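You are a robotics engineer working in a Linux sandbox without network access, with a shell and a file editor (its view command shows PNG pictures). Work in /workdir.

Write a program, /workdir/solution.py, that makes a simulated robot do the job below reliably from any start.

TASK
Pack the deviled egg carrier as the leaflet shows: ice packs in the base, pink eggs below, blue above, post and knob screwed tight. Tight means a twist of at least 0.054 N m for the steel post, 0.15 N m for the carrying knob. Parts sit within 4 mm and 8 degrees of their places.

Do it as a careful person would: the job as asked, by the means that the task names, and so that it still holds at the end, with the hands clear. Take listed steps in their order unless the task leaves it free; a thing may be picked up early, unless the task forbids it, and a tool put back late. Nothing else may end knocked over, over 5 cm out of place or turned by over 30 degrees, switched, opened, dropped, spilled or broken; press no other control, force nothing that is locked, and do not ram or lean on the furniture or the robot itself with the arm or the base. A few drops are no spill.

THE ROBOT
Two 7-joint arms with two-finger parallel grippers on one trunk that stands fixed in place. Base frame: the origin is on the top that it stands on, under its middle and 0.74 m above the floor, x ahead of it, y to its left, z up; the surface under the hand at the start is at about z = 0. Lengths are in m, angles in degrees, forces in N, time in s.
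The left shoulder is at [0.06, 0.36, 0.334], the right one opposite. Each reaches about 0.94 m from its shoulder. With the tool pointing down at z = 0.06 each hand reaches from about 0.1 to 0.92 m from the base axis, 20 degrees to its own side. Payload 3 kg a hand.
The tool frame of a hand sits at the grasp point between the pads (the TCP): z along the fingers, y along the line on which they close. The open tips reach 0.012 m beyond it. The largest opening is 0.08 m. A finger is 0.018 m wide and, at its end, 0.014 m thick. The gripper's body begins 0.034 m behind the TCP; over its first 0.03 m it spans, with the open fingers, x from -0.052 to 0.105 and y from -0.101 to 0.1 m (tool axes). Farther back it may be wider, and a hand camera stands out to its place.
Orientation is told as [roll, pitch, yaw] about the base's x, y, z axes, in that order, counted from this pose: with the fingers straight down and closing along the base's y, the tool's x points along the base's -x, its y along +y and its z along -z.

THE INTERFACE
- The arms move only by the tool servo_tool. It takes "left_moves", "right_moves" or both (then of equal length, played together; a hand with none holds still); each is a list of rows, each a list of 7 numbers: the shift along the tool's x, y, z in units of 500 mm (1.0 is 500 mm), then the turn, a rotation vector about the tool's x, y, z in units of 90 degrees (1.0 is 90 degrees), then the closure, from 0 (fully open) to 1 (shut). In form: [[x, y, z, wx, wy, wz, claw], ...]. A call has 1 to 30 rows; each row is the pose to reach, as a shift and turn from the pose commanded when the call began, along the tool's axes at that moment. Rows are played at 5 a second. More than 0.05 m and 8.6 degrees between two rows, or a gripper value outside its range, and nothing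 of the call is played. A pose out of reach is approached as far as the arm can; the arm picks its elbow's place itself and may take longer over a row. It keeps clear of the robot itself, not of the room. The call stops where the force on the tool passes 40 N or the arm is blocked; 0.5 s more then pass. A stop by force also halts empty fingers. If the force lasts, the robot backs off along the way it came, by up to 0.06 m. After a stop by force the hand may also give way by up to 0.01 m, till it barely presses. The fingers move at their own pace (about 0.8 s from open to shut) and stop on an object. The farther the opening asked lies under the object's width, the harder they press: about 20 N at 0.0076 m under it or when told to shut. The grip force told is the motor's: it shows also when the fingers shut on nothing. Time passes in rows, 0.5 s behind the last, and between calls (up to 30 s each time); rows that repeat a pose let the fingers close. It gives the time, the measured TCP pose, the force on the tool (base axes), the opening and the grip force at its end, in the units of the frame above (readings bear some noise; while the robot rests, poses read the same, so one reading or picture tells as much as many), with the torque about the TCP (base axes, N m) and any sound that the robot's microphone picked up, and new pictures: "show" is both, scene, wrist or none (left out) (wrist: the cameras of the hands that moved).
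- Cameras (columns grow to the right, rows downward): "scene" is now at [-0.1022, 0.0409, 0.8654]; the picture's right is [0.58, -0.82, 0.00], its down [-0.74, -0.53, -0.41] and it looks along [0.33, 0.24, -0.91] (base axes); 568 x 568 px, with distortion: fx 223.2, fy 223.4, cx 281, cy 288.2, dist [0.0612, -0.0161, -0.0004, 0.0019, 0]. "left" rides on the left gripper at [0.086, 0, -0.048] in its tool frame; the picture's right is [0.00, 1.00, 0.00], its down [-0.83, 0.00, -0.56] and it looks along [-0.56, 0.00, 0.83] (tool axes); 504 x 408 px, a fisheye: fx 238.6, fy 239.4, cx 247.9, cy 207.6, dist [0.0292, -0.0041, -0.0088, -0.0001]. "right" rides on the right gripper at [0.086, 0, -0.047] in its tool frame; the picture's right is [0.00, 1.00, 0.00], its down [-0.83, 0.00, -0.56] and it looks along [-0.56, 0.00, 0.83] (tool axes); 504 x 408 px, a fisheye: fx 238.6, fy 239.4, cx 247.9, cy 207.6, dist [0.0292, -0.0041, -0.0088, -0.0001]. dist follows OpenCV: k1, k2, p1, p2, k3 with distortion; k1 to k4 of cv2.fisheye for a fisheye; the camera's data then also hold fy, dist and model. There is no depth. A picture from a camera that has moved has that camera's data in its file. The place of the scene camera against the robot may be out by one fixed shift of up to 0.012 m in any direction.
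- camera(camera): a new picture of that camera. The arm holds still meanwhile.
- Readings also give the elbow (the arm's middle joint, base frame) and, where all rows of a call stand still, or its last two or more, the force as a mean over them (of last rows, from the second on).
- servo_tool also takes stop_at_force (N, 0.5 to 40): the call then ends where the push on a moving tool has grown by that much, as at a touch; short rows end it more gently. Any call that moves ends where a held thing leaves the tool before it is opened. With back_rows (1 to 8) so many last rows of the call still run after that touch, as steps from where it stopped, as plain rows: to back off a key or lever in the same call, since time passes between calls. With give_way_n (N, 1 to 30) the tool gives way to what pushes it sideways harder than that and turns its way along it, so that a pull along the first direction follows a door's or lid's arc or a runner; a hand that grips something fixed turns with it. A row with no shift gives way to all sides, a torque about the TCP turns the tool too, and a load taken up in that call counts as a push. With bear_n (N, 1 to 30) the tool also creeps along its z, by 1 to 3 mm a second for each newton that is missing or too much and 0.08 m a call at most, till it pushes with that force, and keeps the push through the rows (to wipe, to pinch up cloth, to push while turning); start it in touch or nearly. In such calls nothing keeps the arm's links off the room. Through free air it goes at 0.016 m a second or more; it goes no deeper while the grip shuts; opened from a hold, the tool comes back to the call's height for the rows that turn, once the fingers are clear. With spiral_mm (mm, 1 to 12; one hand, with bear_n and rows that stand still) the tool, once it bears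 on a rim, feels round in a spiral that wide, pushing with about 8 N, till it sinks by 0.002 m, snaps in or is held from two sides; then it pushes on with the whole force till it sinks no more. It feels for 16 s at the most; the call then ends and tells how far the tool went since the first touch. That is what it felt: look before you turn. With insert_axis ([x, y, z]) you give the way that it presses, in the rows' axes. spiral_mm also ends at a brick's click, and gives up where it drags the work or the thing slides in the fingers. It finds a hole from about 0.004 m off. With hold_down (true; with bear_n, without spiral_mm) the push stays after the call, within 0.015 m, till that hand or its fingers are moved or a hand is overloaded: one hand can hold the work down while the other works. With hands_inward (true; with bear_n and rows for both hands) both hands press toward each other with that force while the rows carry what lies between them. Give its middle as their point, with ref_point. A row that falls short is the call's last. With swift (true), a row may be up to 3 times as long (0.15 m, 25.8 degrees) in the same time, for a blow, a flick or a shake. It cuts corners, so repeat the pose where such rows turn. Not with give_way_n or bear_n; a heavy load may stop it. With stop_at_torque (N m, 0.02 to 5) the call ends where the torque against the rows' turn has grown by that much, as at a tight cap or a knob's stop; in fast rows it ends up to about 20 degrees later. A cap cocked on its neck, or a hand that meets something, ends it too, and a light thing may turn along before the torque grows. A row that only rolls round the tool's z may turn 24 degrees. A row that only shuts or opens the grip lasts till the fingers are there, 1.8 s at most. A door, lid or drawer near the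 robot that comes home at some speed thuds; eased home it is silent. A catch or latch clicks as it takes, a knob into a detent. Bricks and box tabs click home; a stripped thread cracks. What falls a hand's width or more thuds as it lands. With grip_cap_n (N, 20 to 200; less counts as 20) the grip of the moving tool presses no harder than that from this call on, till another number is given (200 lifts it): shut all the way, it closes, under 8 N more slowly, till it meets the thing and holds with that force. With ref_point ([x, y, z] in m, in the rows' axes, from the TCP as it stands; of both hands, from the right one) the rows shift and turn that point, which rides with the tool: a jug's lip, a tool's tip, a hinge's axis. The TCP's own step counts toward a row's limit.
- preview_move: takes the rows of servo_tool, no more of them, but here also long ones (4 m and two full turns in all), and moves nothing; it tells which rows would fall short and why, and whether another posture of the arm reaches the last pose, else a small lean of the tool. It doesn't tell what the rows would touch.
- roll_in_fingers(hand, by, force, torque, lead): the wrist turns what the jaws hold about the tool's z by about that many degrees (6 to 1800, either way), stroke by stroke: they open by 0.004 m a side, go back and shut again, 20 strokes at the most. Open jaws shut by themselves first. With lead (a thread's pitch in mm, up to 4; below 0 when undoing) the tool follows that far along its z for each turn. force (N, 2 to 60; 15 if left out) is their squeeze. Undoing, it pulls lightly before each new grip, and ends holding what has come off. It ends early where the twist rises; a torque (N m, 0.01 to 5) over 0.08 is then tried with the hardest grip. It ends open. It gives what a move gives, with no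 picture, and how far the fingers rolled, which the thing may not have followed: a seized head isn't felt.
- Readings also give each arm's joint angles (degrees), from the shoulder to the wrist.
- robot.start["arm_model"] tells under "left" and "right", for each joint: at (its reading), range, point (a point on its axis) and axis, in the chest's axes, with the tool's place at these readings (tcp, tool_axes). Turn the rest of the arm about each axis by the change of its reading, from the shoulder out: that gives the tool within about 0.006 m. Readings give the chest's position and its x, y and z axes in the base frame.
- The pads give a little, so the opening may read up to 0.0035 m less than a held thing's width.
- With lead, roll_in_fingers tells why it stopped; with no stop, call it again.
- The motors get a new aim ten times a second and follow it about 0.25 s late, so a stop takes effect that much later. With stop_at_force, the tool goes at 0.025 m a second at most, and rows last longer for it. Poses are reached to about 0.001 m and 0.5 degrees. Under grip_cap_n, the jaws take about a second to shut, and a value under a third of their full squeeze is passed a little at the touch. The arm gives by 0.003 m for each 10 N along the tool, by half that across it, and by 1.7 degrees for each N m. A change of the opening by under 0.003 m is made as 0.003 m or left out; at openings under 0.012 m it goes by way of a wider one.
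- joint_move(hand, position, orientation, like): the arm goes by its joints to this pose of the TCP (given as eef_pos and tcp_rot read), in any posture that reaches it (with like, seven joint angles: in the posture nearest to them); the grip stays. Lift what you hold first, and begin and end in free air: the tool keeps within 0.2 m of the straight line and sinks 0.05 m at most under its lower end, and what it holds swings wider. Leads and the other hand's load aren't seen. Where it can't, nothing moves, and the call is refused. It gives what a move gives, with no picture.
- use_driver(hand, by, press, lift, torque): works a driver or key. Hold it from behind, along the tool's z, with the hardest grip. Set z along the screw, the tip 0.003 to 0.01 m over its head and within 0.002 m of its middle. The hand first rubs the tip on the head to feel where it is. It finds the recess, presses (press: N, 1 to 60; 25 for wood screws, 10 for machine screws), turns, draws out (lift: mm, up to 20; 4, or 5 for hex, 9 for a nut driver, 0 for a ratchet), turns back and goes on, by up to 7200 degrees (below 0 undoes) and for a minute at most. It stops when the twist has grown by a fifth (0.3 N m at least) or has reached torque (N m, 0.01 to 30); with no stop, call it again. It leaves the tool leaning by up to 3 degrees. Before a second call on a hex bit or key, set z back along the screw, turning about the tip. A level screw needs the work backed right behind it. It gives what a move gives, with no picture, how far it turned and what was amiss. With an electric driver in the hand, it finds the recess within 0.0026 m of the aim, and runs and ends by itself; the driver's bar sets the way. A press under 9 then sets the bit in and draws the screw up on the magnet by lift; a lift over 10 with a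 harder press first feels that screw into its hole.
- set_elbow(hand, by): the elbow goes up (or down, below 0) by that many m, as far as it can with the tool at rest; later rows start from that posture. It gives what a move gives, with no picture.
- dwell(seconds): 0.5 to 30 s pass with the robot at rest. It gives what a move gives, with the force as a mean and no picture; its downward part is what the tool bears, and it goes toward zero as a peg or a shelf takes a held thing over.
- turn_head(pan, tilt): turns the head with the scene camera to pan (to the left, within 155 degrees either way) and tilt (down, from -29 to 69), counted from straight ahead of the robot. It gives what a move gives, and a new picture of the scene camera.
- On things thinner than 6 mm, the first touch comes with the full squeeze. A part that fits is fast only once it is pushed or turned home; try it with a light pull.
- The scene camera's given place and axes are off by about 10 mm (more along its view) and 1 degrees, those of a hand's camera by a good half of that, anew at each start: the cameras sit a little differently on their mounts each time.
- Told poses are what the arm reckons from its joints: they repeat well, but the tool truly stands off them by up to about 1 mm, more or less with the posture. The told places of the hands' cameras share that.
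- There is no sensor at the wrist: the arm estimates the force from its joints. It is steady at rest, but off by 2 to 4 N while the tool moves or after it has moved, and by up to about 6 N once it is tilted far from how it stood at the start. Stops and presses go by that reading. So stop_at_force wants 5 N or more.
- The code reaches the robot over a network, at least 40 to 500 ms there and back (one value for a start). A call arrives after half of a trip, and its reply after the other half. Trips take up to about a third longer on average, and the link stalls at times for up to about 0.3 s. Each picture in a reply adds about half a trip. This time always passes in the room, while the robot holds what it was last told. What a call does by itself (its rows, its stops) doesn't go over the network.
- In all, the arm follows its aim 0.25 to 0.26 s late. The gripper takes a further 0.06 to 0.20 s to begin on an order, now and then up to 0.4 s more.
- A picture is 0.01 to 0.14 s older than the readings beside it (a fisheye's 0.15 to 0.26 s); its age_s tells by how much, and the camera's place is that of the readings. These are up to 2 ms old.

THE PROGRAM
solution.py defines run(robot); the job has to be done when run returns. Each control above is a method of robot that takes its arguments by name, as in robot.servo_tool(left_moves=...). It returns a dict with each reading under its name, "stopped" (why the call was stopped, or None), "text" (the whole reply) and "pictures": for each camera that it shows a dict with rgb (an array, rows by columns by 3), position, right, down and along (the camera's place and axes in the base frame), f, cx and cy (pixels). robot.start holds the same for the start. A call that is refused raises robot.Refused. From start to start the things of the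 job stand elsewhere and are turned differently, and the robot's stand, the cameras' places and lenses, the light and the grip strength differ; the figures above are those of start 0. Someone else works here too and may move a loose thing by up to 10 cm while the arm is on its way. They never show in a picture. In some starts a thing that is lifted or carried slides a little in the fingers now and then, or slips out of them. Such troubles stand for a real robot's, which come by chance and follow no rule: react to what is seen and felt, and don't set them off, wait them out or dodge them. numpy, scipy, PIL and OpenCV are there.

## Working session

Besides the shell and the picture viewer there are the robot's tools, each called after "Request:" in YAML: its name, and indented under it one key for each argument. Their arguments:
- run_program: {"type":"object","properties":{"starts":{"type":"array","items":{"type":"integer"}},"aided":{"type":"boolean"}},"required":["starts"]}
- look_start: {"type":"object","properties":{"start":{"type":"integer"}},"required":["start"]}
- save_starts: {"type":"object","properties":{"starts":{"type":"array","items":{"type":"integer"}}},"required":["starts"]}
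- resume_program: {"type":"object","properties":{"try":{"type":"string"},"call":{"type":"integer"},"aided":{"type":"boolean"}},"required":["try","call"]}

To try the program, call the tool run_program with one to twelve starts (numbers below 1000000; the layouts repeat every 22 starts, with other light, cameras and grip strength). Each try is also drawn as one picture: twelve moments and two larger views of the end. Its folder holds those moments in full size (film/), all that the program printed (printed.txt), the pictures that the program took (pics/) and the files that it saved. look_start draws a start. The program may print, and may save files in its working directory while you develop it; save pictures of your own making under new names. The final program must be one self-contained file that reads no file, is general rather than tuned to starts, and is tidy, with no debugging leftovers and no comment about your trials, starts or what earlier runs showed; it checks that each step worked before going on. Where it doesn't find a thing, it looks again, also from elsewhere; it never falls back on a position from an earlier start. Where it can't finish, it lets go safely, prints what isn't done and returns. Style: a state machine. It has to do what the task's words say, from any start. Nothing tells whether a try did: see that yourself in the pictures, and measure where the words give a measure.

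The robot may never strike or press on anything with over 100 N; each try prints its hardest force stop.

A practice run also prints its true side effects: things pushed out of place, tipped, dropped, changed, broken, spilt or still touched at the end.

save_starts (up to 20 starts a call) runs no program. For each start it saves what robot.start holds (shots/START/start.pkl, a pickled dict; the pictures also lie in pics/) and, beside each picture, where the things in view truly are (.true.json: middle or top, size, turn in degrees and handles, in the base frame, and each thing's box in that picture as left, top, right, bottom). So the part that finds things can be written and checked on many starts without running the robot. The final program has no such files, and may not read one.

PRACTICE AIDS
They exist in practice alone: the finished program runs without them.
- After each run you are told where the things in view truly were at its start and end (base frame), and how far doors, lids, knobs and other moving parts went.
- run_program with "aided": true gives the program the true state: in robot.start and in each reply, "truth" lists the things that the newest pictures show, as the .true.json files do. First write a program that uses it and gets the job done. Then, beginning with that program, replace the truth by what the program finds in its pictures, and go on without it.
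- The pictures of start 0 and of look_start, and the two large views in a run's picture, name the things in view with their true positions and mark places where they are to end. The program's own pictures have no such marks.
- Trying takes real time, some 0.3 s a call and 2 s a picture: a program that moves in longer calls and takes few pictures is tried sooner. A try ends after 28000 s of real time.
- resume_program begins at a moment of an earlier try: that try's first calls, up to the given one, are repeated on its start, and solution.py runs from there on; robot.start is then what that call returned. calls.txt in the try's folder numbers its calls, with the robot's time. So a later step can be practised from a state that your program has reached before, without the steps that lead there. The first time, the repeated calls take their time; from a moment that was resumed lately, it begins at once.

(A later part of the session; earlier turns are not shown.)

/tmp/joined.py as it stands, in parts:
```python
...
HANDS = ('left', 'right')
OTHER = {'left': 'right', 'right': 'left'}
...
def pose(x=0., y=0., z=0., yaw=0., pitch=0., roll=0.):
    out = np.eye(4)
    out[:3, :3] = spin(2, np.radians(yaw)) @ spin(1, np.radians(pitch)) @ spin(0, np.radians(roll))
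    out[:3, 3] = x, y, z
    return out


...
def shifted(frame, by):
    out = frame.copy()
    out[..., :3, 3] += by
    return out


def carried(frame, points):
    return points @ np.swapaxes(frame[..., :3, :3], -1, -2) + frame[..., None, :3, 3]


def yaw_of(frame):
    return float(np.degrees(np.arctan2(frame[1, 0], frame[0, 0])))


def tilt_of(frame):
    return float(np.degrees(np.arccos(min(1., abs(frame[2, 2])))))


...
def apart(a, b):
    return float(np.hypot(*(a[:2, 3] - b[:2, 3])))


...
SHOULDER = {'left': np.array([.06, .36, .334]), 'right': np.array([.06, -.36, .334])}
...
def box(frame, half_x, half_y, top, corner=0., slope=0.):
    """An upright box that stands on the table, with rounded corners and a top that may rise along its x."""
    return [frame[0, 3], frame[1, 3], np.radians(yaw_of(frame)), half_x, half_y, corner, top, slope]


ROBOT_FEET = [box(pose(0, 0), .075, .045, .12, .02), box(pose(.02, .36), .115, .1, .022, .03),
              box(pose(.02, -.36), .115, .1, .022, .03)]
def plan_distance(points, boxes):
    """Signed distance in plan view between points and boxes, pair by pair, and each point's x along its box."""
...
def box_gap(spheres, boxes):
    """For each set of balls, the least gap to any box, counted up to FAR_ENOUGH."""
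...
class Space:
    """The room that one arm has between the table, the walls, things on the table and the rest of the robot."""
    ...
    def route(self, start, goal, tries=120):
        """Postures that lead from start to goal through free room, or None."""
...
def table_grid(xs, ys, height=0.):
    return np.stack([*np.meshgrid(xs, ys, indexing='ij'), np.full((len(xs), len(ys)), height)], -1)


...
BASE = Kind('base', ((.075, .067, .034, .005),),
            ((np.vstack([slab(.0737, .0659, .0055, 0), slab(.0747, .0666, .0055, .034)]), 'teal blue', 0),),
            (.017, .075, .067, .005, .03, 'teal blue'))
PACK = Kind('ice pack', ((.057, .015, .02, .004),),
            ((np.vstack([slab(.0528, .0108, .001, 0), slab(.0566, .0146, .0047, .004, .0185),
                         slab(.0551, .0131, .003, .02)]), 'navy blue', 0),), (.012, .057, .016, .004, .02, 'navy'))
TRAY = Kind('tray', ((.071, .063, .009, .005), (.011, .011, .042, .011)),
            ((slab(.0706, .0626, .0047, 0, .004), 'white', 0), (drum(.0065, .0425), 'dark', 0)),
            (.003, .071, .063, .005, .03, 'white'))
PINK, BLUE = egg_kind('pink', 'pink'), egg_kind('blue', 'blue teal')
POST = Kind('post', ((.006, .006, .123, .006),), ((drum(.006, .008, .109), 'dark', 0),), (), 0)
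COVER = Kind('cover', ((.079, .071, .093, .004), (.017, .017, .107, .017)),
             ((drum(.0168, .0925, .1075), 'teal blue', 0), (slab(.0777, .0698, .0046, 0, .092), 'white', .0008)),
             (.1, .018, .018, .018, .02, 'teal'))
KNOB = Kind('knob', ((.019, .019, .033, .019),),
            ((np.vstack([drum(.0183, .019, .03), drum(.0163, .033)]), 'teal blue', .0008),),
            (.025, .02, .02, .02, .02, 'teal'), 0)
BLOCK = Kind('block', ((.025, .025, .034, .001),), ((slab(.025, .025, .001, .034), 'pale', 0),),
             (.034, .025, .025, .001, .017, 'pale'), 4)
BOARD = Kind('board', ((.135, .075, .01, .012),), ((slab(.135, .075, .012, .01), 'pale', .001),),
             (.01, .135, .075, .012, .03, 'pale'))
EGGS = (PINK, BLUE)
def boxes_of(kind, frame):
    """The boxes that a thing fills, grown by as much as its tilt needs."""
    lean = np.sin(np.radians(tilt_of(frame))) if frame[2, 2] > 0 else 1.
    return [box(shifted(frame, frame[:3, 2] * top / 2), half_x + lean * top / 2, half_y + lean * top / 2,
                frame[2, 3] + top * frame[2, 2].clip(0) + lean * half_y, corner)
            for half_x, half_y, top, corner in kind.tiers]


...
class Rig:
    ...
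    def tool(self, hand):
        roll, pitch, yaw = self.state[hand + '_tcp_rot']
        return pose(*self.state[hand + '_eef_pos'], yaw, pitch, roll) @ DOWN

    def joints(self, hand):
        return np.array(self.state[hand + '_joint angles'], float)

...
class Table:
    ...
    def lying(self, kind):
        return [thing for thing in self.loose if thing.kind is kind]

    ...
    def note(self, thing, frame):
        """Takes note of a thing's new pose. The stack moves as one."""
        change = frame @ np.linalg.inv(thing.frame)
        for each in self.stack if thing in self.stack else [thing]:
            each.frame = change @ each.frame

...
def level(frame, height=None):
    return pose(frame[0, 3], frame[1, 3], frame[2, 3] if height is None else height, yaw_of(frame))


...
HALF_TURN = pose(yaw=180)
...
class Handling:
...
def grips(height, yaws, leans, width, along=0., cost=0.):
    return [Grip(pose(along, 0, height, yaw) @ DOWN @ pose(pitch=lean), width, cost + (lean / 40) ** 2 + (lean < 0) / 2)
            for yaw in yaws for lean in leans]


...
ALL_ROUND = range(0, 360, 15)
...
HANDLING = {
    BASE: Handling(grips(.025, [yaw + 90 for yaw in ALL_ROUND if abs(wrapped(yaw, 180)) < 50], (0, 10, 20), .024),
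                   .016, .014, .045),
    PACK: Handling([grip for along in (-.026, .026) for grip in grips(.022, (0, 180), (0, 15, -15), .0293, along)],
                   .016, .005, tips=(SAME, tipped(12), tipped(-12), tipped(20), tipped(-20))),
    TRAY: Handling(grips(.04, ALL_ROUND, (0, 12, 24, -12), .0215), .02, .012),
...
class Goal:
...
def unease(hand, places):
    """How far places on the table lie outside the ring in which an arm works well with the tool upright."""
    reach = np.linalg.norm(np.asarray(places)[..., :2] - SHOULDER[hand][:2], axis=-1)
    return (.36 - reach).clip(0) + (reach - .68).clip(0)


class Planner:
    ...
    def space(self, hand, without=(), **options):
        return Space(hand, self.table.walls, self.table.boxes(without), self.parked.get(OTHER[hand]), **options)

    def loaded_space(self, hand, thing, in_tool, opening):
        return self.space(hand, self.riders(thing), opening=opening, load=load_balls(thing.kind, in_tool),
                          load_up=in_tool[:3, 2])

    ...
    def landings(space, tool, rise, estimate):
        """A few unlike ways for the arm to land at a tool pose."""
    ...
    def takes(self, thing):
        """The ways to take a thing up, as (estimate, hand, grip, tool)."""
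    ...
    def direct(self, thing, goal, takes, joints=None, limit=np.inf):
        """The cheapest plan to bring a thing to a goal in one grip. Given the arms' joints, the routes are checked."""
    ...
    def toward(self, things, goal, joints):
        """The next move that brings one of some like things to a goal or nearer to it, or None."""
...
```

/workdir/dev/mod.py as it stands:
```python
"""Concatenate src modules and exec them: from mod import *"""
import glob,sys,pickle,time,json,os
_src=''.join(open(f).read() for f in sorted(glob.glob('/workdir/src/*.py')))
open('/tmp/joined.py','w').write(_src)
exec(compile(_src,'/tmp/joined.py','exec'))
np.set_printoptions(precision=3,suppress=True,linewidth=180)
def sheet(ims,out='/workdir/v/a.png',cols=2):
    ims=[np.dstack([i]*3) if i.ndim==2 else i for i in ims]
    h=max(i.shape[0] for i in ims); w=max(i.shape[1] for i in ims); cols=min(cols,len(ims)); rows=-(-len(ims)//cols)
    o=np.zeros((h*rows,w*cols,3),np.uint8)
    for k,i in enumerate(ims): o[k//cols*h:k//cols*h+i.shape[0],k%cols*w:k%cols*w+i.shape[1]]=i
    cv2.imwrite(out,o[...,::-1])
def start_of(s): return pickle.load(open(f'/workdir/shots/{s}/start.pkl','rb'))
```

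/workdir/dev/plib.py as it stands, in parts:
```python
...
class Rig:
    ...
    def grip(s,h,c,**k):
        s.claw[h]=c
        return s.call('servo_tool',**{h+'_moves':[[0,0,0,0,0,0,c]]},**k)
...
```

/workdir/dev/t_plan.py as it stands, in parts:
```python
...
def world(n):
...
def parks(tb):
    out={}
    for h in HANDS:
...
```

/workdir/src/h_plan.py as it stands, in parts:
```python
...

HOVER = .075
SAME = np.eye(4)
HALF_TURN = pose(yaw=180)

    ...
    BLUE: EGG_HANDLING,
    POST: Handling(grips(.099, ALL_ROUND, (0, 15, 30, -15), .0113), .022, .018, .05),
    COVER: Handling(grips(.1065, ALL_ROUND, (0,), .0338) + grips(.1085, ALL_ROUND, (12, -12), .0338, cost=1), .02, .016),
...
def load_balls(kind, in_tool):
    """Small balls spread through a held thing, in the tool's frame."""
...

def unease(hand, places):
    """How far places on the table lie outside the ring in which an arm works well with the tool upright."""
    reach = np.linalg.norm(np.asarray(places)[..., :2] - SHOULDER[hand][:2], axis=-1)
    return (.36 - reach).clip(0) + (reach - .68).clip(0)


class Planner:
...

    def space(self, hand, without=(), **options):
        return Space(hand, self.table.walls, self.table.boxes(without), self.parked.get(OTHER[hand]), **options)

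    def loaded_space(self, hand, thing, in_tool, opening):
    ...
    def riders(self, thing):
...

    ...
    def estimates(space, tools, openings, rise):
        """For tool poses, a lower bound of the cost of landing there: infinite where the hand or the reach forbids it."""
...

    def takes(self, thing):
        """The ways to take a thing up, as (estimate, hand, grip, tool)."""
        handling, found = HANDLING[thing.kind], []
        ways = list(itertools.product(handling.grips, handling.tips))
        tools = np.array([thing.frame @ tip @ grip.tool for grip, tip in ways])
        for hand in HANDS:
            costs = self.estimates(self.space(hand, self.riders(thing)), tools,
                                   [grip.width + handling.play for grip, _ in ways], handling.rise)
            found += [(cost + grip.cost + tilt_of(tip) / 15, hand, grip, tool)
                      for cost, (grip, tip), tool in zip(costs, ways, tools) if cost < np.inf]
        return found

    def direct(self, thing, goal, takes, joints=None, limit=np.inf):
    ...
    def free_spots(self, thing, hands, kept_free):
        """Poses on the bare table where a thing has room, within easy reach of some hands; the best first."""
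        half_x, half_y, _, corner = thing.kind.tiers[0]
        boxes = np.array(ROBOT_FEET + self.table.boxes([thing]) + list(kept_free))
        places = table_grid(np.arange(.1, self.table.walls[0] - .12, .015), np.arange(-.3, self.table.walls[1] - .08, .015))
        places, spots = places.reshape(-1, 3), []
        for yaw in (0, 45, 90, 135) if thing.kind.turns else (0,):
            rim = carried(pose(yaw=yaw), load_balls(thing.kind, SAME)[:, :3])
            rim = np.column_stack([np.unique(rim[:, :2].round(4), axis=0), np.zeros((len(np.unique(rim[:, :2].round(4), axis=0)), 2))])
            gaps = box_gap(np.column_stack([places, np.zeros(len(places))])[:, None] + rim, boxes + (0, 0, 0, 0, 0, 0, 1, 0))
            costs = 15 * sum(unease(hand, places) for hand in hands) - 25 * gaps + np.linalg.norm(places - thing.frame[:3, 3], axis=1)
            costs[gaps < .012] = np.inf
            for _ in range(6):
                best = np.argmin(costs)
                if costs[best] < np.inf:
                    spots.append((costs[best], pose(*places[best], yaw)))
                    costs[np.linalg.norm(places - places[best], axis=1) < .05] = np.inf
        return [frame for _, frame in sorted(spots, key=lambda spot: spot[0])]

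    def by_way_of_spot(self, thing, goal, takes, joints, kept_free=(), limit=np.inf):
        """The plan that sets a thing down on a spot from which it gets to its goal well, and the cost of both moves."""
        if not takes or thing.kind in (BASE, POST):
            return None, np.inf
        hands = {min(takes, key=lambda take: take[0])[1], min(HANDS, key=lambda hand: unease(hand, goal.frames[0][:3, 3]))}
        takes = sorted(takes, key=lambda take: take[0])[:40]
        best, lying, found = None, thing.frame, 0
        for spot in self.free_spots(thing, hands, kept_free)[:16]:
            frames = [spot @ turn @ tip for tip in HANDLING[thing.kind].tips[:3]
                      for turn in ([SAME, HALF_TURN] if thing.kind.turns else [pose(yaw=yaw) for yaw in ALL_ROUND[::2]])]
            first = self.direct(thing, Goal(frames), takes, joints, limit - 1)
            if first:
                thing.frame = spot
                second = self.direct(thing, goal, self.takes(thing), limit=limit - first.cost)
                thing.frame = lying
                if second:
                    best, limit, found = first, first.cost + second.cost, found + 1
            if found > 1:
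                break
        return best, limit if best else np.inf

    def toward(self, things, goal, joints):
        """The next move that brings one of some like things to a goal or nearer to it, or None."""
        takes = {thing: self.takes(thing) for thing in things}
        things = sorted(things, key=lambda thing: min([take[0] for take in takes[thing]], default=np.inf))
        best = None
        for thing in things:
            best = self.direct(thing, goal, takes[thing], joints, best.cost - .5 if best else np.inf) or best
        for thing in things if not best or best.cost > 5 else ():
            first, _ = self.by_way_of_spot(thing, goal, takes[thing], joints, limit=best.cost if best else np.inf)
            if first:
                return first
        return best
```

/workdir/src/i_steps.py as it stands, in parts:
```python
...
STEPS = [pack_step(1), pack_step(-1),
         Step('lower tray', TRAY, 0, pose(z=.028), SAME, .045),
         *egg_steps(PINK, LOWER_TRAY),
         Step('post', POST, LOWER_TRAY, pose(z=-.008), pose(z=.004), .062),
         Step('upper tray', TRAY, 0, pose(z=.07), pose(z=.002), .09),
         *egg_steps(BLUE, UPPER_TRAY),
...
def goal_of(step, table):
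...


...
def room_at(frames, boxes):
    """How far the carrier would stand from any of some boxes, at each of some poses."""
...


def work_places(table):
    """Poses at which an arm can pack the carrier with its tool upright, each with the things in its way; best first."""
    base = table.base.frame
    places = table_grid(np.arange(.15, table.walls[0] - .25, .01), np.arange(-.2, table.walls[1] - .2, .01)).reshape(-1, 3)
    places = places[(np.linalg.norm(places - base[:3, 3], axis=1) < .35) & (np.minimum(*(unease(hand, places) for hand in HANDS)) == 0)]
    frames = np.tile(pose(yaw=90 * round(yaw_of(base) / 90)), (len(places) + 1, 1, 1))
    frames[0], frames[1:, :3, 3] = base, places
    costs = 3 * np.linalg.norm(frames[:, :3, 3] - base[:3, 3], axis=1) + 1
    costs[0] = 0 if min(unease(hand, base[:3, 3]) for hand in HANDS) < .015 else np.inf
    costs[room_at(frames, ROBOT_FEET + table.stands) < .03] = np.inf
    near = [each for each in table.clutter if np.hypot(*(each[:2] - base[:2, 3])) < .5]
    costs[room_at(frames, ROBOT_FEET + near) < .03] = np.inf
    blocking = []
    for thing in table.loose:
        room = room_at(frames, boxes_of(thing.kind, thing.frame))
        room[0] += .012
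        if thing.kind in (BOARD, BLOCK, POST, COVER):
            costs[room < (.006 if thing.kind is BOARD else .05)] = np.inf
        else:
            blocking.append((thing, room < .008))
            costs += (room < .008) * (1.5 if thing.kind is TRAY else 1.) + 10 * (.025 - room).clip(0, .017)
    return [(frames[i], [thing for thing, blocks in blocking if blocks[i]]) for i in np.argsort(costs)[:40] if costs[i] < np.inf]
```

View /workdir/v/a.png

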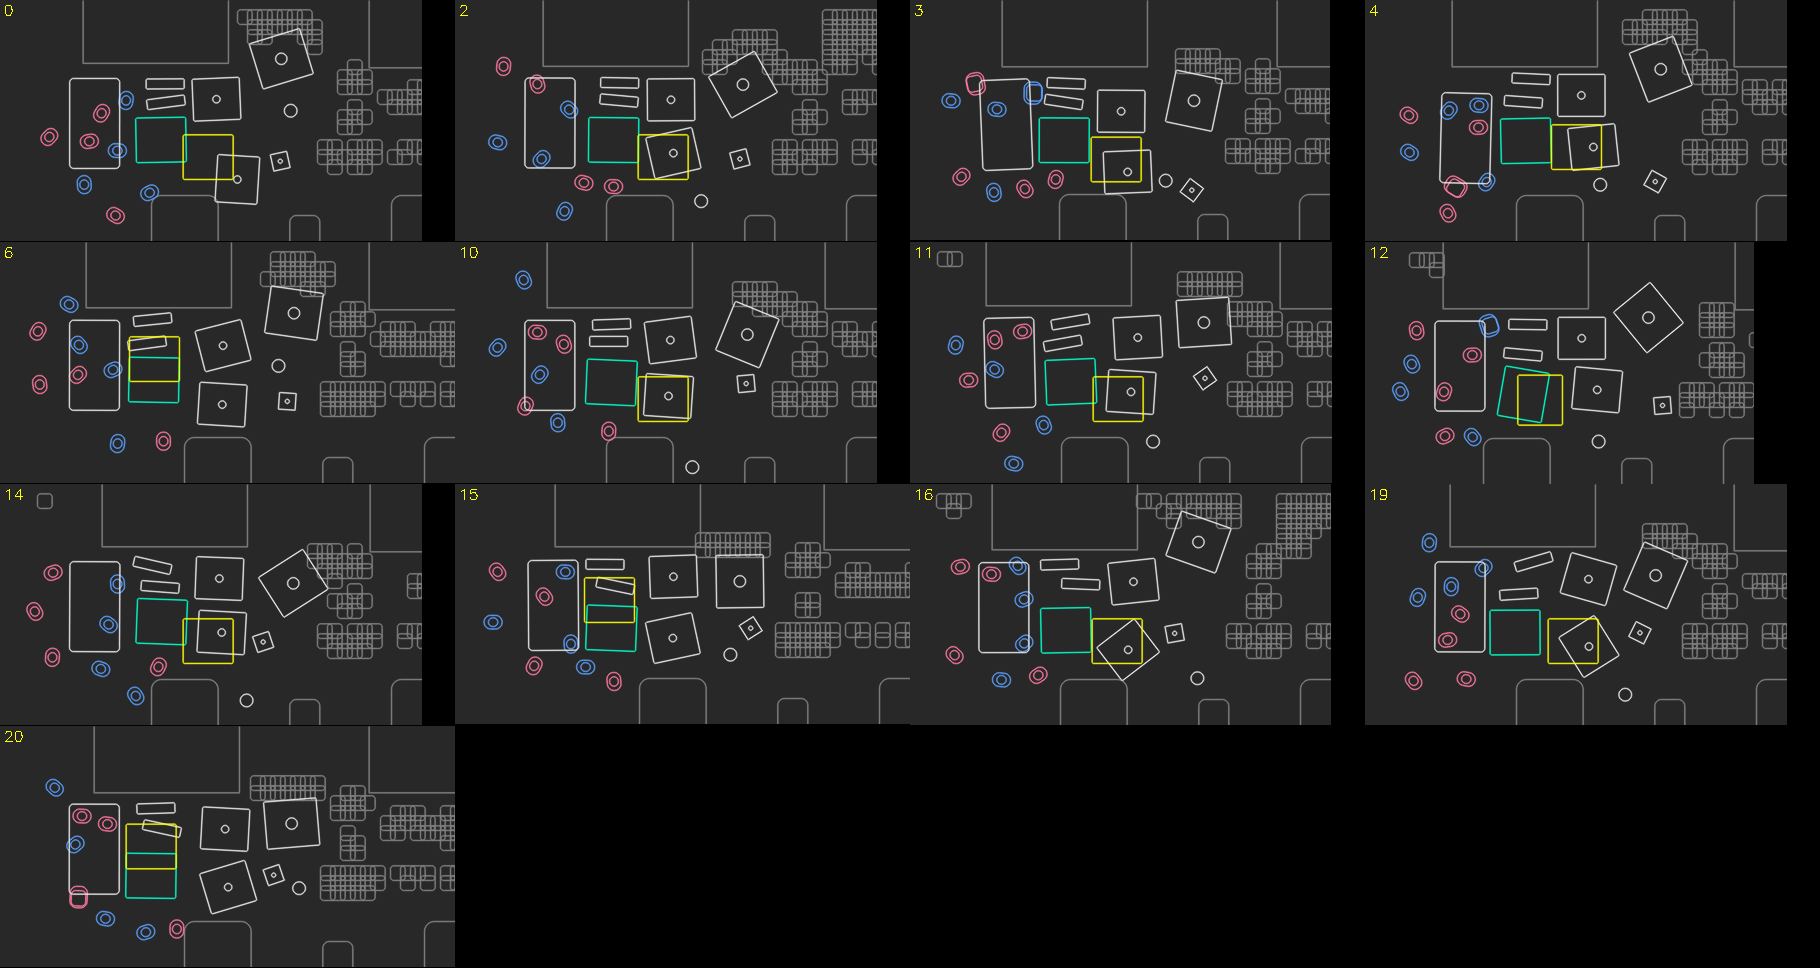

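```bash
cd /workdir && python3 - <<'EOF'
s=open('src/i_steps.py').read()
i=s.index('def work_places')
s=s[:i]+'''def work_places(table):
    """Poses at which the arms can pack the carrier with the tool upright, each with the things in its way; best first."""
    base = table.base.frame
    places = table_grid(np.arange(.15, table.walls[0] - .25, .01), np.arange(-.2, table.walls[1] - .2, .01)).reshape(-1, 3)
    places = np.vstack([base[:3, 3], places[np.linalg.norm(places - base[:3, 3], axis=1) < .3]])
    frames = np.tile(pose(yaw=90 * round(yaw_of(base) / 90)), (len(places), 1, 1))
    frames[0], frames[1:, :3, 3] = base, places[1:]
    costs = 2 * np.linalg.norm(places - places[0], axis=1) + (np.arange(len(places)) > 0)
    at_ease = np.array([unease(hand, places) for hand in HANDS])
    costs[at_ease.min(0) > .005] = np.inf
    near = [each for each in table.clutter if np.hypot(*(each[:2] - base[:2, 3])) < .45]
    costs[room_at(frames, ROBOT_FEET + table.stands + near) < .03] = np.inf
    blocking = []
    for thing in table.loose:
        room = room_at(frames, boxes_of(thing.kind, thing.frame))
        room[0] += .012
        if thing.kind in (BOARD, BLOCK, POST, COVER):
            costs[room < (.004 if thing.kind is BOARD else .05)] = np.inf
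        else:
            blocking.append((thing, room < .006))
            costs += (room < .006) * (3. if thing.kind is TRAY else 1.) + 20 * (.025 - room).clip(0, .019)
        far = np.array([[np.linalg.norm((thing.frame[:3, 3] - SHOULDER[hand])[:2]) > .74] for hand in HANDS])
        costs += .5 * np.maximum(far, (at_ease / .06).clip(0, 1)).min(0)
    return [(frames[i], [thing for thing, blocks in blocking if blocks[i]]) for i in np.argsort(costs)[:40] if costs[i] < np.inf]
'''
open('src/i_steps.py','w').write(s)
EOF
cat > dev/t_job.py <<'EOF'
import sys; sys.path.insert(0,'/workdir/dev')
from t_plan import *
def desc(p):
    z=p.take.tool; return f"{p.hand[0].upper()}:{p.thing.kind.name.split()[-1] if p.thing.kind not in EGGS else p.thing.kind.name[0]}{'' if tilt_of(z)<3 else '/%d'%tilt_of(z)}{'F' if abs(p.take.hover[4])>100 else ''}{'f' if abs(p.put.hover[4])>100 else ''}({p.cost:.1f})"
def apply(tb,p,joints,P):
    F=p.put.tool@np.linalg.inv(p.grip.tool); tb.note(p.thing,level(F,0.)); joints.update(P); joints[p.hand]=p.put.hover
def sim(n):
    tb=world(n); P=parks(tb); pl=Planner(tb,P); joints=dict(P); out=[]; settled_=False; t0=time.time(); worst=0
    while len(tb.stack)<=len(STEPS) and len(out)<40:
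        step=STEPS[len(tb.stack)-1]; t=time.time()
        if not settled_ and step.kind is not PACK:
            W=work_places(tb); settled_=True
            if not W: out.append('NOPLACE'); break
            F,B=W[0]
            if B: out.append('BLOCKERS'+str([b.kind.name for b in B]))
            if apart(F,tb.base.frame)>0:
                p=pl.direct(tb.base,Goal([F,F@HALF_TURN],.045),pl.takes(tb.base),joints)
                if not p: out.append('NOBASE'); break
                apply(tb,p,joints,P); out.append(desc(p)+str(F[:2,3].round(2)))
        goal=goal_of(step,tb); p=pl.toward(tb.lying(step.kind),goal,joints); worst=max(worst,time.time()-t)
        if p is None: out.append('STUCK '+step.name); break
        apply(tb,p,joints,P)
        if p.goal is goal:
            p.thing.frame=tb.stack[step.guide].frame@step.seat; tb.loose.remove(p.thing); tb.stack.append(p.thing); out.append(desc(p))
        else: out.append('*'+desc(p))
    print(n,f'{time.time()-t0:.0f}s/{worst:.0f}s',' '.join(out),flush=True)
if __name__=='__main__':
    for n in map(int,sys.argv[1:]): sim(n)
EOF
export OMP_NUM_THREADS=1 OPENBLAS_NUM_THREADS=1; (timeout 500 python3 dev/t_job.py 0 2 3 & timeout 500 python3 dev/t_job.py 7 1 5; wait)
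```

```text
7 28s/7s R:pack(1.1) R:pack/11(1.7) R:tray(0.2) R:p(0.8) L:p(1.5) L:p/14(2.7) R:p/3(3.4) R:post/15(0.6) R:tray/12(1.4) R:b/14(2.8) R:b(2.6) R:b/14(4.1) L:b/44(2.9) R:cover(0.4) *L:knob/12(2.0) R:knob(0.8)
0 38s/8s L:pack(3.5) L:packf(3.0) L:base/19(0.6)[0.42 0.43] L:tray(0.2) L:p(0.8) L:p(0.9) L:p(1.0) L:p/29(2.6) L:post(0.5) R:tray/24(3.7) L:b(1.2) L:b/14(1.5) *L:b/30(2.6) L:b(1.0) *L:b/44(4.7) L:b(0.8) L:cover(0.4) L:knob(0.3)
1 26s/10s R:pack(0.7) R:pack/12(1.9) R:base(0.2)[0.34 0.13] R:tray(0.1) R:p(2.2) L:p(0.7) R:p/29(2.5) *R:p/14(2.7) R:p(0.5) STUCK post
5 14s/3s R:pack(0.7) R:pack/11(1.6) R:base(0.1)[0.35 0.14] L:tray(0.4) R:p(0.6) L:p(0.8) L:p/15(2.8) R:p/30F(4.4) STUCK post
2 36s/10s R:pack/14(2.7) L:pack/12f(4.5) L:base/19(0.6)[0.42 0.44] L:tray(0.2) L:p(0.7) L:p(0.8) L:p/30(2.7) *L:p/44(4.9) L:p(0.7) L:post(0.5) R:tray/23(2.7) L:b(0.7) L:b(0.7) L:b/15(2.3) L:b/29(2.1) L:cover(0.5) *R:knob/11(2.8) L:knob(1.2)
3 22s/6s L:pack/15(3.3) L:pack/11f(4.9) BLOCKERS['blue egg'] L:base/19(0.5)[0.41 0.46] L:tray(0.3) L:p(0.6) L:p/29(2.3) L:p/12(3.2) L:p/44(3.6) L:post/15(0.9) *R:tray/24(1.7) L:tray(1.8) L:b(0.6) L:b(0.6) L:b/14(2.3) STUCK blue egg
```

```bash
cd /workdir && cat > /tmp/t.py <<'EOF'
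import sys; sys.path.insert(0,'/workdir/dev')
from t_plan import *
for n in (1,5,8,9,13,17,18,21,7):
    tb=world(n); P=parks(tb); pl=Planner(tb,P); post=tb.lying(POST)[0]
    HANDLING[POST]=Handling(grips(.099, ALL_ROUND, (0, 15, 30, 45, -15), .0113), .022, .018, .05)
    tk=sorted(pl.takes(post),key=lambda t:t[0]); out=[]
    for hand in HANDS:
        L=[]
        for t in [t for t in tk if t[1]==hand]:
            for l in pl.landings(pl.space(hand,[post]),t[3],.05,t[0]): L.append((round(l.cost,1),round(tilt_of(t[3])),l.hover.round().astype(int).tolist()))
        out.append((hand,len(L),sorted(L)[:1]))
    print(n,post.frame[:2,3],len(tk),out)
EOF
python3 /tmp/t.py
```

```text
1 [ 0.209 -0.283] 64 [('left', 27, [(np.float64(2.0), 45, [59, 45, 4, 81, 39, 79, 50])]), ('right', 22, [(np.float64(1.5), 45, [41, -8, -19, 158, 1, 74, 4])])]
5 [ 0.212 -0.251] 105 [('left', 52, [(np.float64(1.8), 30, [19, 29, 49, 133, -38, 4, -182])]), ('right', 35, [(np.float64(1.4), 45, [26, -6, -5, 156, 10, 74, 8])])]
8 [ 0.237 -0.275] 123 [('left', 56, [(np.float64(1.7), 45, [60, 55, 1, 62, 33, 94, 45])]), ('right', 46, [(np.float64(1.6), 45, [22, -4, 16, 154, -9, 74, -8])])]
9 [ 0.275 -0.296] 170 [('left', 95, [(np.float64(0.9), 30, [59, 55, 8, 58, 16, 87, 47])]), ('right', 63, [(np.float64(0.6), 30, [16, -14, 0, 160, 0, 65, 0])])]
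13 [ 0.151 -0.129] 170 [('left', 145, [(np.float64(0.6), 15, [71, 6, 3, 136, 23, 41, 69])]), ('right', 76, [(np.float64(0.7), 30, [61, -11, -1, 157, 9, 64, 11])])]
17 [ 0.236 -0.245] 148 [('left', 88, [(np.float64(1.1), 30, [72, 17, 1, 137, -4, -4, -177])]), ('right', 53, [(np.float64(0.9), 30, [29, -17, 3, 162, 2, 65, 0])])]
18 [ 0.194 -0.266] 53 [('left', 25, [(np.float64(2.3), 45, [43, 28, 20, 135, -46, -25, -171])]), ('right', 24, [(np.float64(1.4), 45, [34, -8, -6, 159, 4, 74, 4])])]
21 [ 0.143 -0.213] 43 [('left', 0, []), ('right', 23, [(np.float64(1.4), 45, [66, -7, -12, 157, 3, 74, 4])])]
7 [ 0.262 -0.171] 222 [('left', 242, [(np.float64(0.1), 0, [67, 15, 2, 123, -1, 42, -49])]), ('right', 208, [(np.float64(0.3), 15, [38, -20, 6, 164, 2, 51, -4])])]
```

```bash
cd /workdir && python3 - <<'EOF'
s=open('src/h_plan.py').read()
s=s.replace("(0, 15, 30, -15), .0113)","(0, 15, 30, 45, -15), .0113)")
s=s.replace('''            rim = carried(pose(yaw=yaw), load_balls(thing.kind, SAME)[:, :3])
            rim = np.column_stack([np.unique(rim[:, :2].round(4), axis=0), np.zeros((len(np.unique(rim[:, :2].round(4), axis=0)), 2))])
            gaps = box_gap(np.column_stack([places, np.zeros(len(places))])[:, None] + rim, boxes + (0, 0, 0, 0, 0, 0, 1, 0))
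''','''            underside = load_balls(thing.kind, pose(yaw=yaw))
            underside = underside[underside[:, 2] == underside[:, 2].min()]
            gaps = box_gap(np.pad(places, ((0, 0), (0, 1)))[:, None] + underside, boxes)
''').replace('''        half_x, half_y, _, corner = thing.kind.tiers[0]
        boxes = np.array(ROBOT_FEET + self.table.boxes([thing]) + list(kept_free))
''','''        boxes = np.array(ROBOT_FEET + self.table.boxes([thing]) + list(kept_free))
''').replace("costs[gaps < .012] = np.inf","costs[gaps < .01] = np.inf")
s=s.replace('''    def by_way_of_spot(self, thing, goal, takes, joints, kept_free=(), limit=np.inf):
        """The plan that sets a thing down on a spot from which it gets to its goal well, and the cost of both moves."""
        if not takes or thing.kind in (BASE, POST):
            return None, np.inf
        hands = {min(takes, key=lambda take: take[0])[1], min(HANDS, key=lambda hand: unease(hand, goal.frames[0][:3, 3]))}
        takes = sorted(takes, key=lambda take: take[0])[:40]
''','''    def by_way_of_spot(self, thing, goal, takes, joints, kept_free, limit=np.inf):
        """The plan that sets a thing down on a spot from which it gets to its goal well, or None."""
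        if not takes or thing.kind in (BASE, POST):
            return None
        hands = {takes[0][1], min(HANDS, key=lambda hand: unease(hand, goal.frames[0][:3, 3]))}
''').replace("        return best, limit if best else np.inf\n","        return best\n")
s=s.replace('''                      for cost, (grip, tip), tool in zip(costs, ways, tools) if cost < np.inf]
        return found
''','''                      for cost, (grip, tip), tool in zip(costs, ways, tools) if cost < np.inf]
        return sorted(found, key=lambda take: take[0])
''').replace('"""The ways to take a thing up, as (estimate, hand, grip, tool)."""','"""The ways to take a thing up, as (estimate, hand, grip, tool), the likeliest first."""')
i=s.index('    def toward(')
s=s[:i]+'''    def toward(self, things, goal, joints):
        """The next move that brings one of some like things to a goal or nearer to it, or None."""
        takes = {thing: self.takes(thing) for thing in things}
        things = sorted((thing for thing in things if takes[thing]), key=lambda thing: takes[thing][0][0])
        best, kept_free = None, [carrier_box(self.table.base.frame, .03)]
        for thing in things:
            best = self.direct(thing, goal, takes[thing], joints, best.cost - .5 if best else np.inf) or best
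        for thing in things if not best or best.cost > AWKWARD else ():
            first = self.by_way_of_spot(thing, goal, takes[thing], joints, kept_free, best.cost if best else np.inf)
            if first:
                return first
        return best
'''
s=s.replace("first = self.direct(thing, Goal(frames), takes, joints, limit - 1)","first = self.direct(thing, Goal(frames), takes[:60], joints, limit - 1)")
s=s.replace("HOVER = .075\n","HOVER = .075\nAWKWARD = 4.5\n")
s=s.replace('''def unease(hand''','''def carrier_box(frame, grown=0.):
    """The room that the carrier takes while it is packed."""
    return box(frame, .079 + grown, .071 + grown, .105, .004 + grown)


def unease(hand''')
s=s.replace('''    def space(self, hand, without=(), **options):
        return Space(hand, self.table.walls, self.table.boxes(without), self.parked.get(OTHER[hand]), **options)
''','''    def space(self, hand, without=(), extra=(), **options):
        return Space(hand, self.table.walls, [*self.table.boxes(without), *extra], self.parked[OTHER[hand]], **options)
''').replace('''    def takes(self, thing):''','''    def takes(self, thing, extra=()):''').replace("costs = self.estimates(self.space(hand, self.riders(thing)), tools,","costs = self.estimates(self.space(hand, self.riders(thing), extra), tools,")
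open('src/h_plan.py','w').write(s)
EOF
cat > src/i_steps.py <<'EOF'


# ---------------------------------------------------------------------------------------------------------------------
# The leaflet's steps, and where on the table to do them
# ---------------------------------------------------------------------------------------------------------------------

@dataclass(frozen=True, eq=False)
class Step:
    name: str
    kind: Kind
    guide: int          # the part of the stack, counted from the base, on which its seats are given
    seats: tuple        # the poses on that part at which it may be at home
    drop: np.ndarray    # its pose, from the seat, when it is let go
    rise: float         # from how far above that it is lowered
    slack: float        # how far short of that it may stop and still be let go


def egg_steps(kind, tray):
    return [Step(kind.name, kind, tray, (pose(x, y, .003),), pose(z=.003), .045, .004)
            for x, y in itertools.product((.039, -.039), (.036, -.036))]


LOWER_TRAY, UPPER_TRAY, LID = 3, 9, 14
PACK_STEP = Step('ice pack', PACK, 0, (pose(0, .035, .006), pose(0, -.035, .006, 180)), pose(0, .0008, .0039, roll=15), .05, .007)
STEPS = [PACK_STEP, PACK_STEP,
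         Step('lower tray', TRAY, 0, (pose(z=.028),), SAME, .045, .009),
         *egg_steps(PINK, LOWER_TRAY),
         Step('post', POST, LOWER_TRAY, (pose(z=-.008),), pose(z=.004), .062, .012),
         Step('upper tray', TRAY, 0, (pose(z=.07),), pose(z=.002), .09, .064),
         *egg_steps(BLUE, UPPER_TRAY),
         Step('cover', COVER, 0, (pose(z=.024),), SAME, .135, .004),
         Step('knob', KNOB, LID, (pose(z=.107),), pose(z=.008), .035, .005)]


def free_seats(step, table):
    seats = [table.stack[step.guide].frame @ seat for seat in step.seats]
    return [seat for seat in seats if not any(thing.kind is PACK is step.kind and apart(thing.frame, seat) < .02 for thing in table.stack)]


def goal_of(step, table):
    turns = [SAME, HALF_TURN] if step.kind.turns else [pose(yaw=yaw) for yaw in ALL_ROUND[::2]]
    return Goal([seat @ step.drop @ turn for seat in free_seats(step, table) for turn in turns], step.rise,
                table.stack[:1] if step.kind is PACK else (), step.kind is KNOB)


def room_at(frames, boxes):
    """How far the carrier would stand from any of some boxes, at each of some poses."""
    points = carried(frames, table_grid(np.linspace(-.079, .079, 9), np.linspace(-.071, .071, 9)).reshape(-1, 3))
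    return plan_distance(points[:, :, None], np.array(boxes))[0].min((1, 2))


def work_places(table, clearing):
    """Poses at which the arms can pack the carrier with the tool upright, the best first.

    With clearing, these include places from which small things would have to be moved.
    """
    base = table.base.frame
    places = table_grid(np.arange(.15, table.walls[0] - .25, .01), np.arange(-.2, table.walls[1] - .2, .01)).reshape(-1, 3)
    places = np.vstack([base[:3, 3], places[np.linalg.norm(places - base[:3, 3], axis=1) < .25]])
    frames = np.tile(pose(yaw=90 * round(yaw_of(base) / 90)), (len(places), 1, 1))
    frames[0], frames[1:, :3, 3] = base, places[1:]
    uneasy = np.array([unease(hand, places) for hand in HANDS])
    costs = np.linalg.norm(places - places[0], axis=1) + 30 * uneasy.min(0)
    near = [each for each in table.clutter if np.hypot(*(each[:2] - base[:2, 3])) < .4]
    costs[room_at(frames, ROBOT_FEET + table.stands + near) < .03] = np.inf
    for thing in table.loose:
        room = room_at(frames, boxes_of(thing.kind, thing.frame))
        room[0] += .02
        if thing.kind in (BOARD, BLOCK, POST, COVER):
            costs[room < (.004 if thing.kind is BOARD else .05)] = np.inf
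        else:
            costs[room < .006] += np.inf if not clearing else 3. if thing.kind is TRAY else .7
            costs += 10 * (.025 - room).clip(0, .019)
        far = np.array([[np.linalg.norm((thing.frame[:3, 3] - SHOULDER[hand])[:2]) > .74] for hand in HANDS])
        costs += .5 * clearing * np.maximum(far, (uneasy / .06).clip(0, 1)).min(0)
    costs[1:] += 1
    return [frames[i] for i in np.argsort(costs)[:30] if costs[i] < np.inf] or [base]


def making_room(planner, joints, final):
    """The next move that gets the base to a good place to work at, or None if there is nothing to gain.

    For the final place, things are first set aside that lie there or that the packed carrier would shut in.
    """
    table = planner.table
    for place in work_places(table, final)[::6]:
        room, moved = [carrier_box(place)], apart(place, table.base.frame) > 0
        for thing in table.loose if final else ():
            gap = room_at(place[None], boxes_of(thing.kind, thing.frame))[0]
            if thing.kind in (*EGGS, TRAY, KNOB) and gap < .06:
                if (moved and gap < .006) or min([take[0] for take in planner.takes(thing, room)], default=9) > 3:
                    above = Goal([shifted(place, (0, 0, .11))])
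                    plan = planner.by_way_of_spot(thing, above, planner.takes(thing), joints, [carrier_box(place, .05)])
                    if plan:
                        return plan
                    if moved and gap < .006:
                        break
        else:
            if not moved:
                return None
            plan = planner.direct(table.base, Goal([place, place @ HALF_TURN], .045), planner.takes(table.base), joints)
            if plan:
                return plan
    return None


def next_move(planner, joints):
    """The next move of the job, and the step that it completes, if any."""
    table = planner.table
    step = STEPS[len(table.stack) - 1]
    astray = [thing for thing in table.lying(step.kind) if apart(thing.frame, table.base.frame) < .07]
    if len(table.stack) <= LOWER_TRAY and not astray:
        plan = making_room(planner, joints, len(table.stack) == LOWER_TRAY)
        if plan:
            return plan, None
    goal = goal_of(step, table)
    plan = planner.toward(astray or table.lying(step.kind), goal, joints)
    return plan, step if plan and plan.goal is goal else None
EOF
python3 - <<'EOF'
s=open('/workdir/dev/t_job.py').read()
i=s.index('def sim')
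s=s[:i]+'''def sim(n):
    tb=world(n); P=parks(tb); pl=Planner(tb,P); joints=dict(P); out=[]; t0=time.time(); worst=0
    while len(tb.stack)<=len(STEPS) and len(out)<30:
        t=time.time(); p,step=next_move(pl,joints); worst=max(worst,time.time()-t)
        if p is None: out.append('STUCK '+STEPS[len(tb.stack)-1].name); break
        apply(tb,p,joints,P)
        if step:
            p.thing.frame=min(free_seats(step,tb),key=lambda F:apart(F,p.thing.frame)); tb.loose.remove(p.thing); tb.stack.append(p.thing); out.append(desc(p))
        else: out.append('*'+desc(p)+(str(p.thing.frame[:2,3].round(2)) if p.thing.kind is BASE else ''))
    print(n,f'{time.time()-t0:.0f}s/{worst:.0f}s',len(out),' '.join(o for o in out if o[0] in '*S' or float(o.split('(')[1].split(')')[0])>2.9 or 'f(' in o or 'F' in o),flush=True)
if __name__=='__main__':
    for n in map(int,sys.argv[1:]): sim(n)
'''
open('/workdir/dev/t_job.py','w').write(s)
EOF
export OMP_NUM_THREADS=1 OPENBLAS_NUM_THREADS=1; (timeout 560 python3 dev/t_job.py 0 2 4 6 8 10 12 14 16 18 20 & timeout 560 python3 dev/t_job.py 1 3 5 7 9 11 13 15 17 19 21; wait)
```

```text
0 39s/5s 19 *L:base/19(2.9)[0.27 0.35] R:pack/15(3.5) R:pack/19(3.2) *L:b(1.3) *L:base/20(2.7)[0.41 0.45] L:tray/11F(4.1) *L:b/44(4.5)
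2 2s/1s 3 *L:base/19(0.6)[0.38 0.45] STUCK ice pack
4 2s/1s 3 *L:base/20(0.6)[0.39 0.44] STUCK ice pack
6 1s/1s 3 *L:base/9(0.2)[0.37 0.54] STUCK ice pack
1 47s/10s 17 *R:base(0.2)[0.34 0.13] *R:p/14(2.8) L:b/14(3.6) R:b/14(4.2) STUCK knob
8 22s/9s 10 *R:base(0.2)[0.36 0.15] *R:p/29(4.6) STUCK post
10 4s/2s 4 *L:pack/11(3.6) *L:base/20(0.5)[0.38 0.47] STUCK ice pack
12 20s/5s 11 *R:base/19(2.4)[0.26 0.29] *L:b/22(3.8) *R:base/19(1.5)[0.41 0.32] STUCK post
3 46s/12s 19 L:pack/15(3.3) L:pack/11f(4.9) *L:b/26(3.3) *L:base/19(0.5)[0.41 0.46] L:p/12(3.2) L:p/44(3.6) *R:tray/24(1.7) *R:knob(0.2)
14 26s/7s 17 L:pack/12f(3.6) *L:base/19(0.4)[0.42 0.44] R:p/44(4.5) L:b/44(4.2) *R:knob/23(1.4)
16 3s/2s 3 *L:base/20(1.6)[0.38 0.44] STUCK ice pack
5 29s/3s 16 *R:base(0.1)[0.35 0.14] R:p/30F(4.4) L:b/45(3.1)
7 34s/10s 17 *R:p/17(2.6) R:b/14(4.1) *L:knob/12(1.0)
18 44s/17s 17 *R:base(0.1)[0.36 0.15] *R:knob/12(0.3)
20 1s/1s 3 *L:base/19(0.5)[0.36 0.56] STUCK ice pack
9 15s/4s 10 *L:b/33(2.6) *R:base(0.1)[0.35 0.14] STUCK post
11 1s/1s 3 L:packf(2.5) *L:base/19(0.6)[0.38 0.45] STUCK ice pack
13 31s/5s 17 *R:b/12(2.2) *R:base(0.1)[0.33 0.12] L:p/15(3.1) R:p/44(6.0) R:b/29(3.4)
15 1s/1s 3 *L:base/9(0.3)[0.37 0.55] STUCK ice pack
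17 49s/12s 17 *L:b/14(2.5) *R:p/29(4.8) R:b(3.1) L:b/10(3.7) STUCK knob
19 33s/5s 18 L:pack(3.0) *L:base/19(1.0)[0.38 0.46] *L:base(0.1)[0.42 0.43] L:tray/24(3.9) *R:knob/24(1.3)
21 29s/4s 16 L:b/14F(4.1) R:b/44(4.0) *L:knob/23(1.6)
```

```bash
cd /workdir && python3 - <<'EOF'
s=open('src/i_steps.py').read()
i=s.index('def work_places')
s=s[:i]+'''def work_places(table):
    """Poses at which the arms can pack the carrier with the tool upright, once small things are cleared; best first."""
    base = table.base.frame
    places = table_grid(np.arange(.15, table.walls[0] - .25, .01), np.arange(-.2, table.walls[1] - .2, .01)).reshape(-1, 3)
    places = np.vstack([base[:3, 3], places[np.linalg.norm(places - base[:3, 3], axis=1) < .25]])
    frames = np.tile(pose(yaw=90 * round(yaw_of(base) / 90)), (len(places), 1, 1))
    frames[0], frames[1:, :3, 3] = base, places[1:]
    uneasy = np.array([unease(hand, places) for hand in HANDS])
    costs = np.linalg.norm(places - places[0], axis=1) + 40 * uneasy.min(0)
    costs[1:] += 1
    near = [each for each in table.clutter if np.hypot(*(each[:2] - base[:2, 3])) < .4]
    room = room_at(frames, ROBOT_FEET + table.stands + near)
    costs[room < np.where(np.arange(len(room)), .035, .025)] = np.inf
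    for thing in table.loose:
        room = room_at(frames, boxes_of(thing.kind, thing.frame))
        room[0] += .02
        if thing.kind in (BOARD, BLOCK, POST, COVER):
            costs[room < (.004 if thing.kind is BOARD else .05)] = np.inf
        else:
            costs += (room < .006) * (3. if thing.kind is TRAY else .7) + 10 * (.025 - room).clip(0, .019)
        far = np.array([[np.linalg.norm((thing.frame[:3, 3] - SHOULDER[hand])[:2]) > .74] for hand in HANDS])
        costs += .5 * np.maximum(far, (uneasy / .06).clip(0, 1)).min(0)
    return [frames[i] for i in np.argsort(costs)[:30] if costs[i] < np.inf]


def making_room(planner, joints):
    """The next move that gets the base to a good place to work at, or None if there is nothing to gain.

    Things that lie on that place, or that the packed carrier would shut in, are set aside first.
    """
    table = planner.table
    for place in work_places(table)[::6]:
        room, moved = [carrier_box(place)], apart(place, table.base.frame) > 0
        for thing in table.loose:
            gap = room_at(place[None], boxes_of(thing.kind, thing.frame))[0]
            in_the_way = moved and gap < .006
            if in_the_way or (thing.kind in (*EGGS, PACK, TRAY, KNOB) and gap < .06
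                              and min([take[0] for take in planner.takes(thing, room)], default=np.inf) > 3):
                above = Goal([shifted(place, (0, 0, .11))])
                plan = planner.by_way_of_spot(thing, above, planner.takes(thing), joints, [carrier_box(place, .05)])
                if plan:
                    return plan
                if in_the_way:
                    break
        else:
            if not moved:
                return None
            plan = planner.direct(table.base, Goal([place, place @ HALF_TURN], .045), planner.takes(table.base), joints)
            if plan:
                return plan
    return None


def next_move(planner, joints):
    """The next move of the job, and the step that it completes, if any."""
    table = planner.table
    step = STEPS[len(table.stack) - 1]
    astray = [thing for thing in table.lying(step.kind) if apart(thing.frame, table.base.frame) < .07]
    goal = goal_of(step, table)
    plan = making_room(planner, joints) if len(table.stack) == LOWER_TRAY and not astray else None
    plan = plan or planner.toward(astray or table.lying(step.kind), goal, joints)
    if not plan and step.kind is PACK:
        plan = making_room(planner, joints)
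    return plan, step if plan and plan.goal is goal else None
'''
open('src/i_steps.py','w').write(s)
EOF
cat > /tmp/t.py <<'EOF'
import sys; sys.path.insert(0,'/workdir/dev')
from t_plan import *
def jump(n,k,at):
    tb=world(n); P=parks(tb); pl=Planner(tb,P); tb.note(tb.base,pose(*at,0,90))
    while len(tb.stack)<k:
        st=STEPS[len(tb.stack)-1]; th=tb.lying(st.kind)[0]; th.frame=free_seats(st,tb)[0]; tb.loose.remove(th); tb.stack.append(th)
    return tb,P,pl
for n,k,at in ((8,8,(.36,.15)),(12,8,(.41,.32)),(1,15,(.34,.13)),(17,15,(.25,.1))):
    tb,P,pl=jump(n,k,at); st=STEPS[k-1]; th=tb.lying(st.kind)[0]; tk=pl.takes(th); g=goal_of(st,tb)
    print(n,th.frame[:3,3],len(tk),[(round(t[0],1),t[1],round(tilt_of(t[3]))) for t in tk[:3]])
    p=pl.direct(th,g,tk); print(' no routes:',p and (p.hand,p.cost,p.take.raised.round(),p.put.raised.round()))
    if p:
        sp=pl.loaded_space(p.hand,th,np.linalg.inv(p.grip.tool),p.grip.width); print(' gaps',sp.gap(np.array([p.take.raised,p.put.raised])),bool(sp.route(p.take.raised,p.put.raised)),bool(pl.space(p.hand,opening=.03).route(P[p.hand],p.take.hover)))
    for t in tk[:4]: print('  ',len(pl.landings(pl.space(t[1],[th]),t[3],.05,0)))
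EOF
python3 /tmp/t.py
```

```text
8 [ 0.237 -0.275  0.004] 123 [(np.float64(0.1), 'left', 0), (np.float64(0.1), 'left', 0), (np.float64(0.2), 'left', 0)]
 no routes: None
   0
   0
   0
   0
12 [ 0.234 -0.077  0.004] 239 [(np.float64(0.0), 'left', 0), (np.float64(0.1), 'left', 0), (np.float64(0.1), 'left', 0)]
 no routes: None
   3
   3
   3
   3
1 [ 0.146 -0.174 -0.   ] 158 [(np.float64(0.0), 'left', 0), (np.float64(0.0), 'left', 0), (np.float64(0.0), 'left', 0)]
 no routes: None
   0
   0
   0
   0
17 [ 0.104 -0.135 -0.   ] 126 [(np.float64(0.0), 'left', 0), (np.float64(0.0), 'left', 0), (np.float64(0.1), 'left', 0)]
 no routes: None
   0
   0
   0
   0
```

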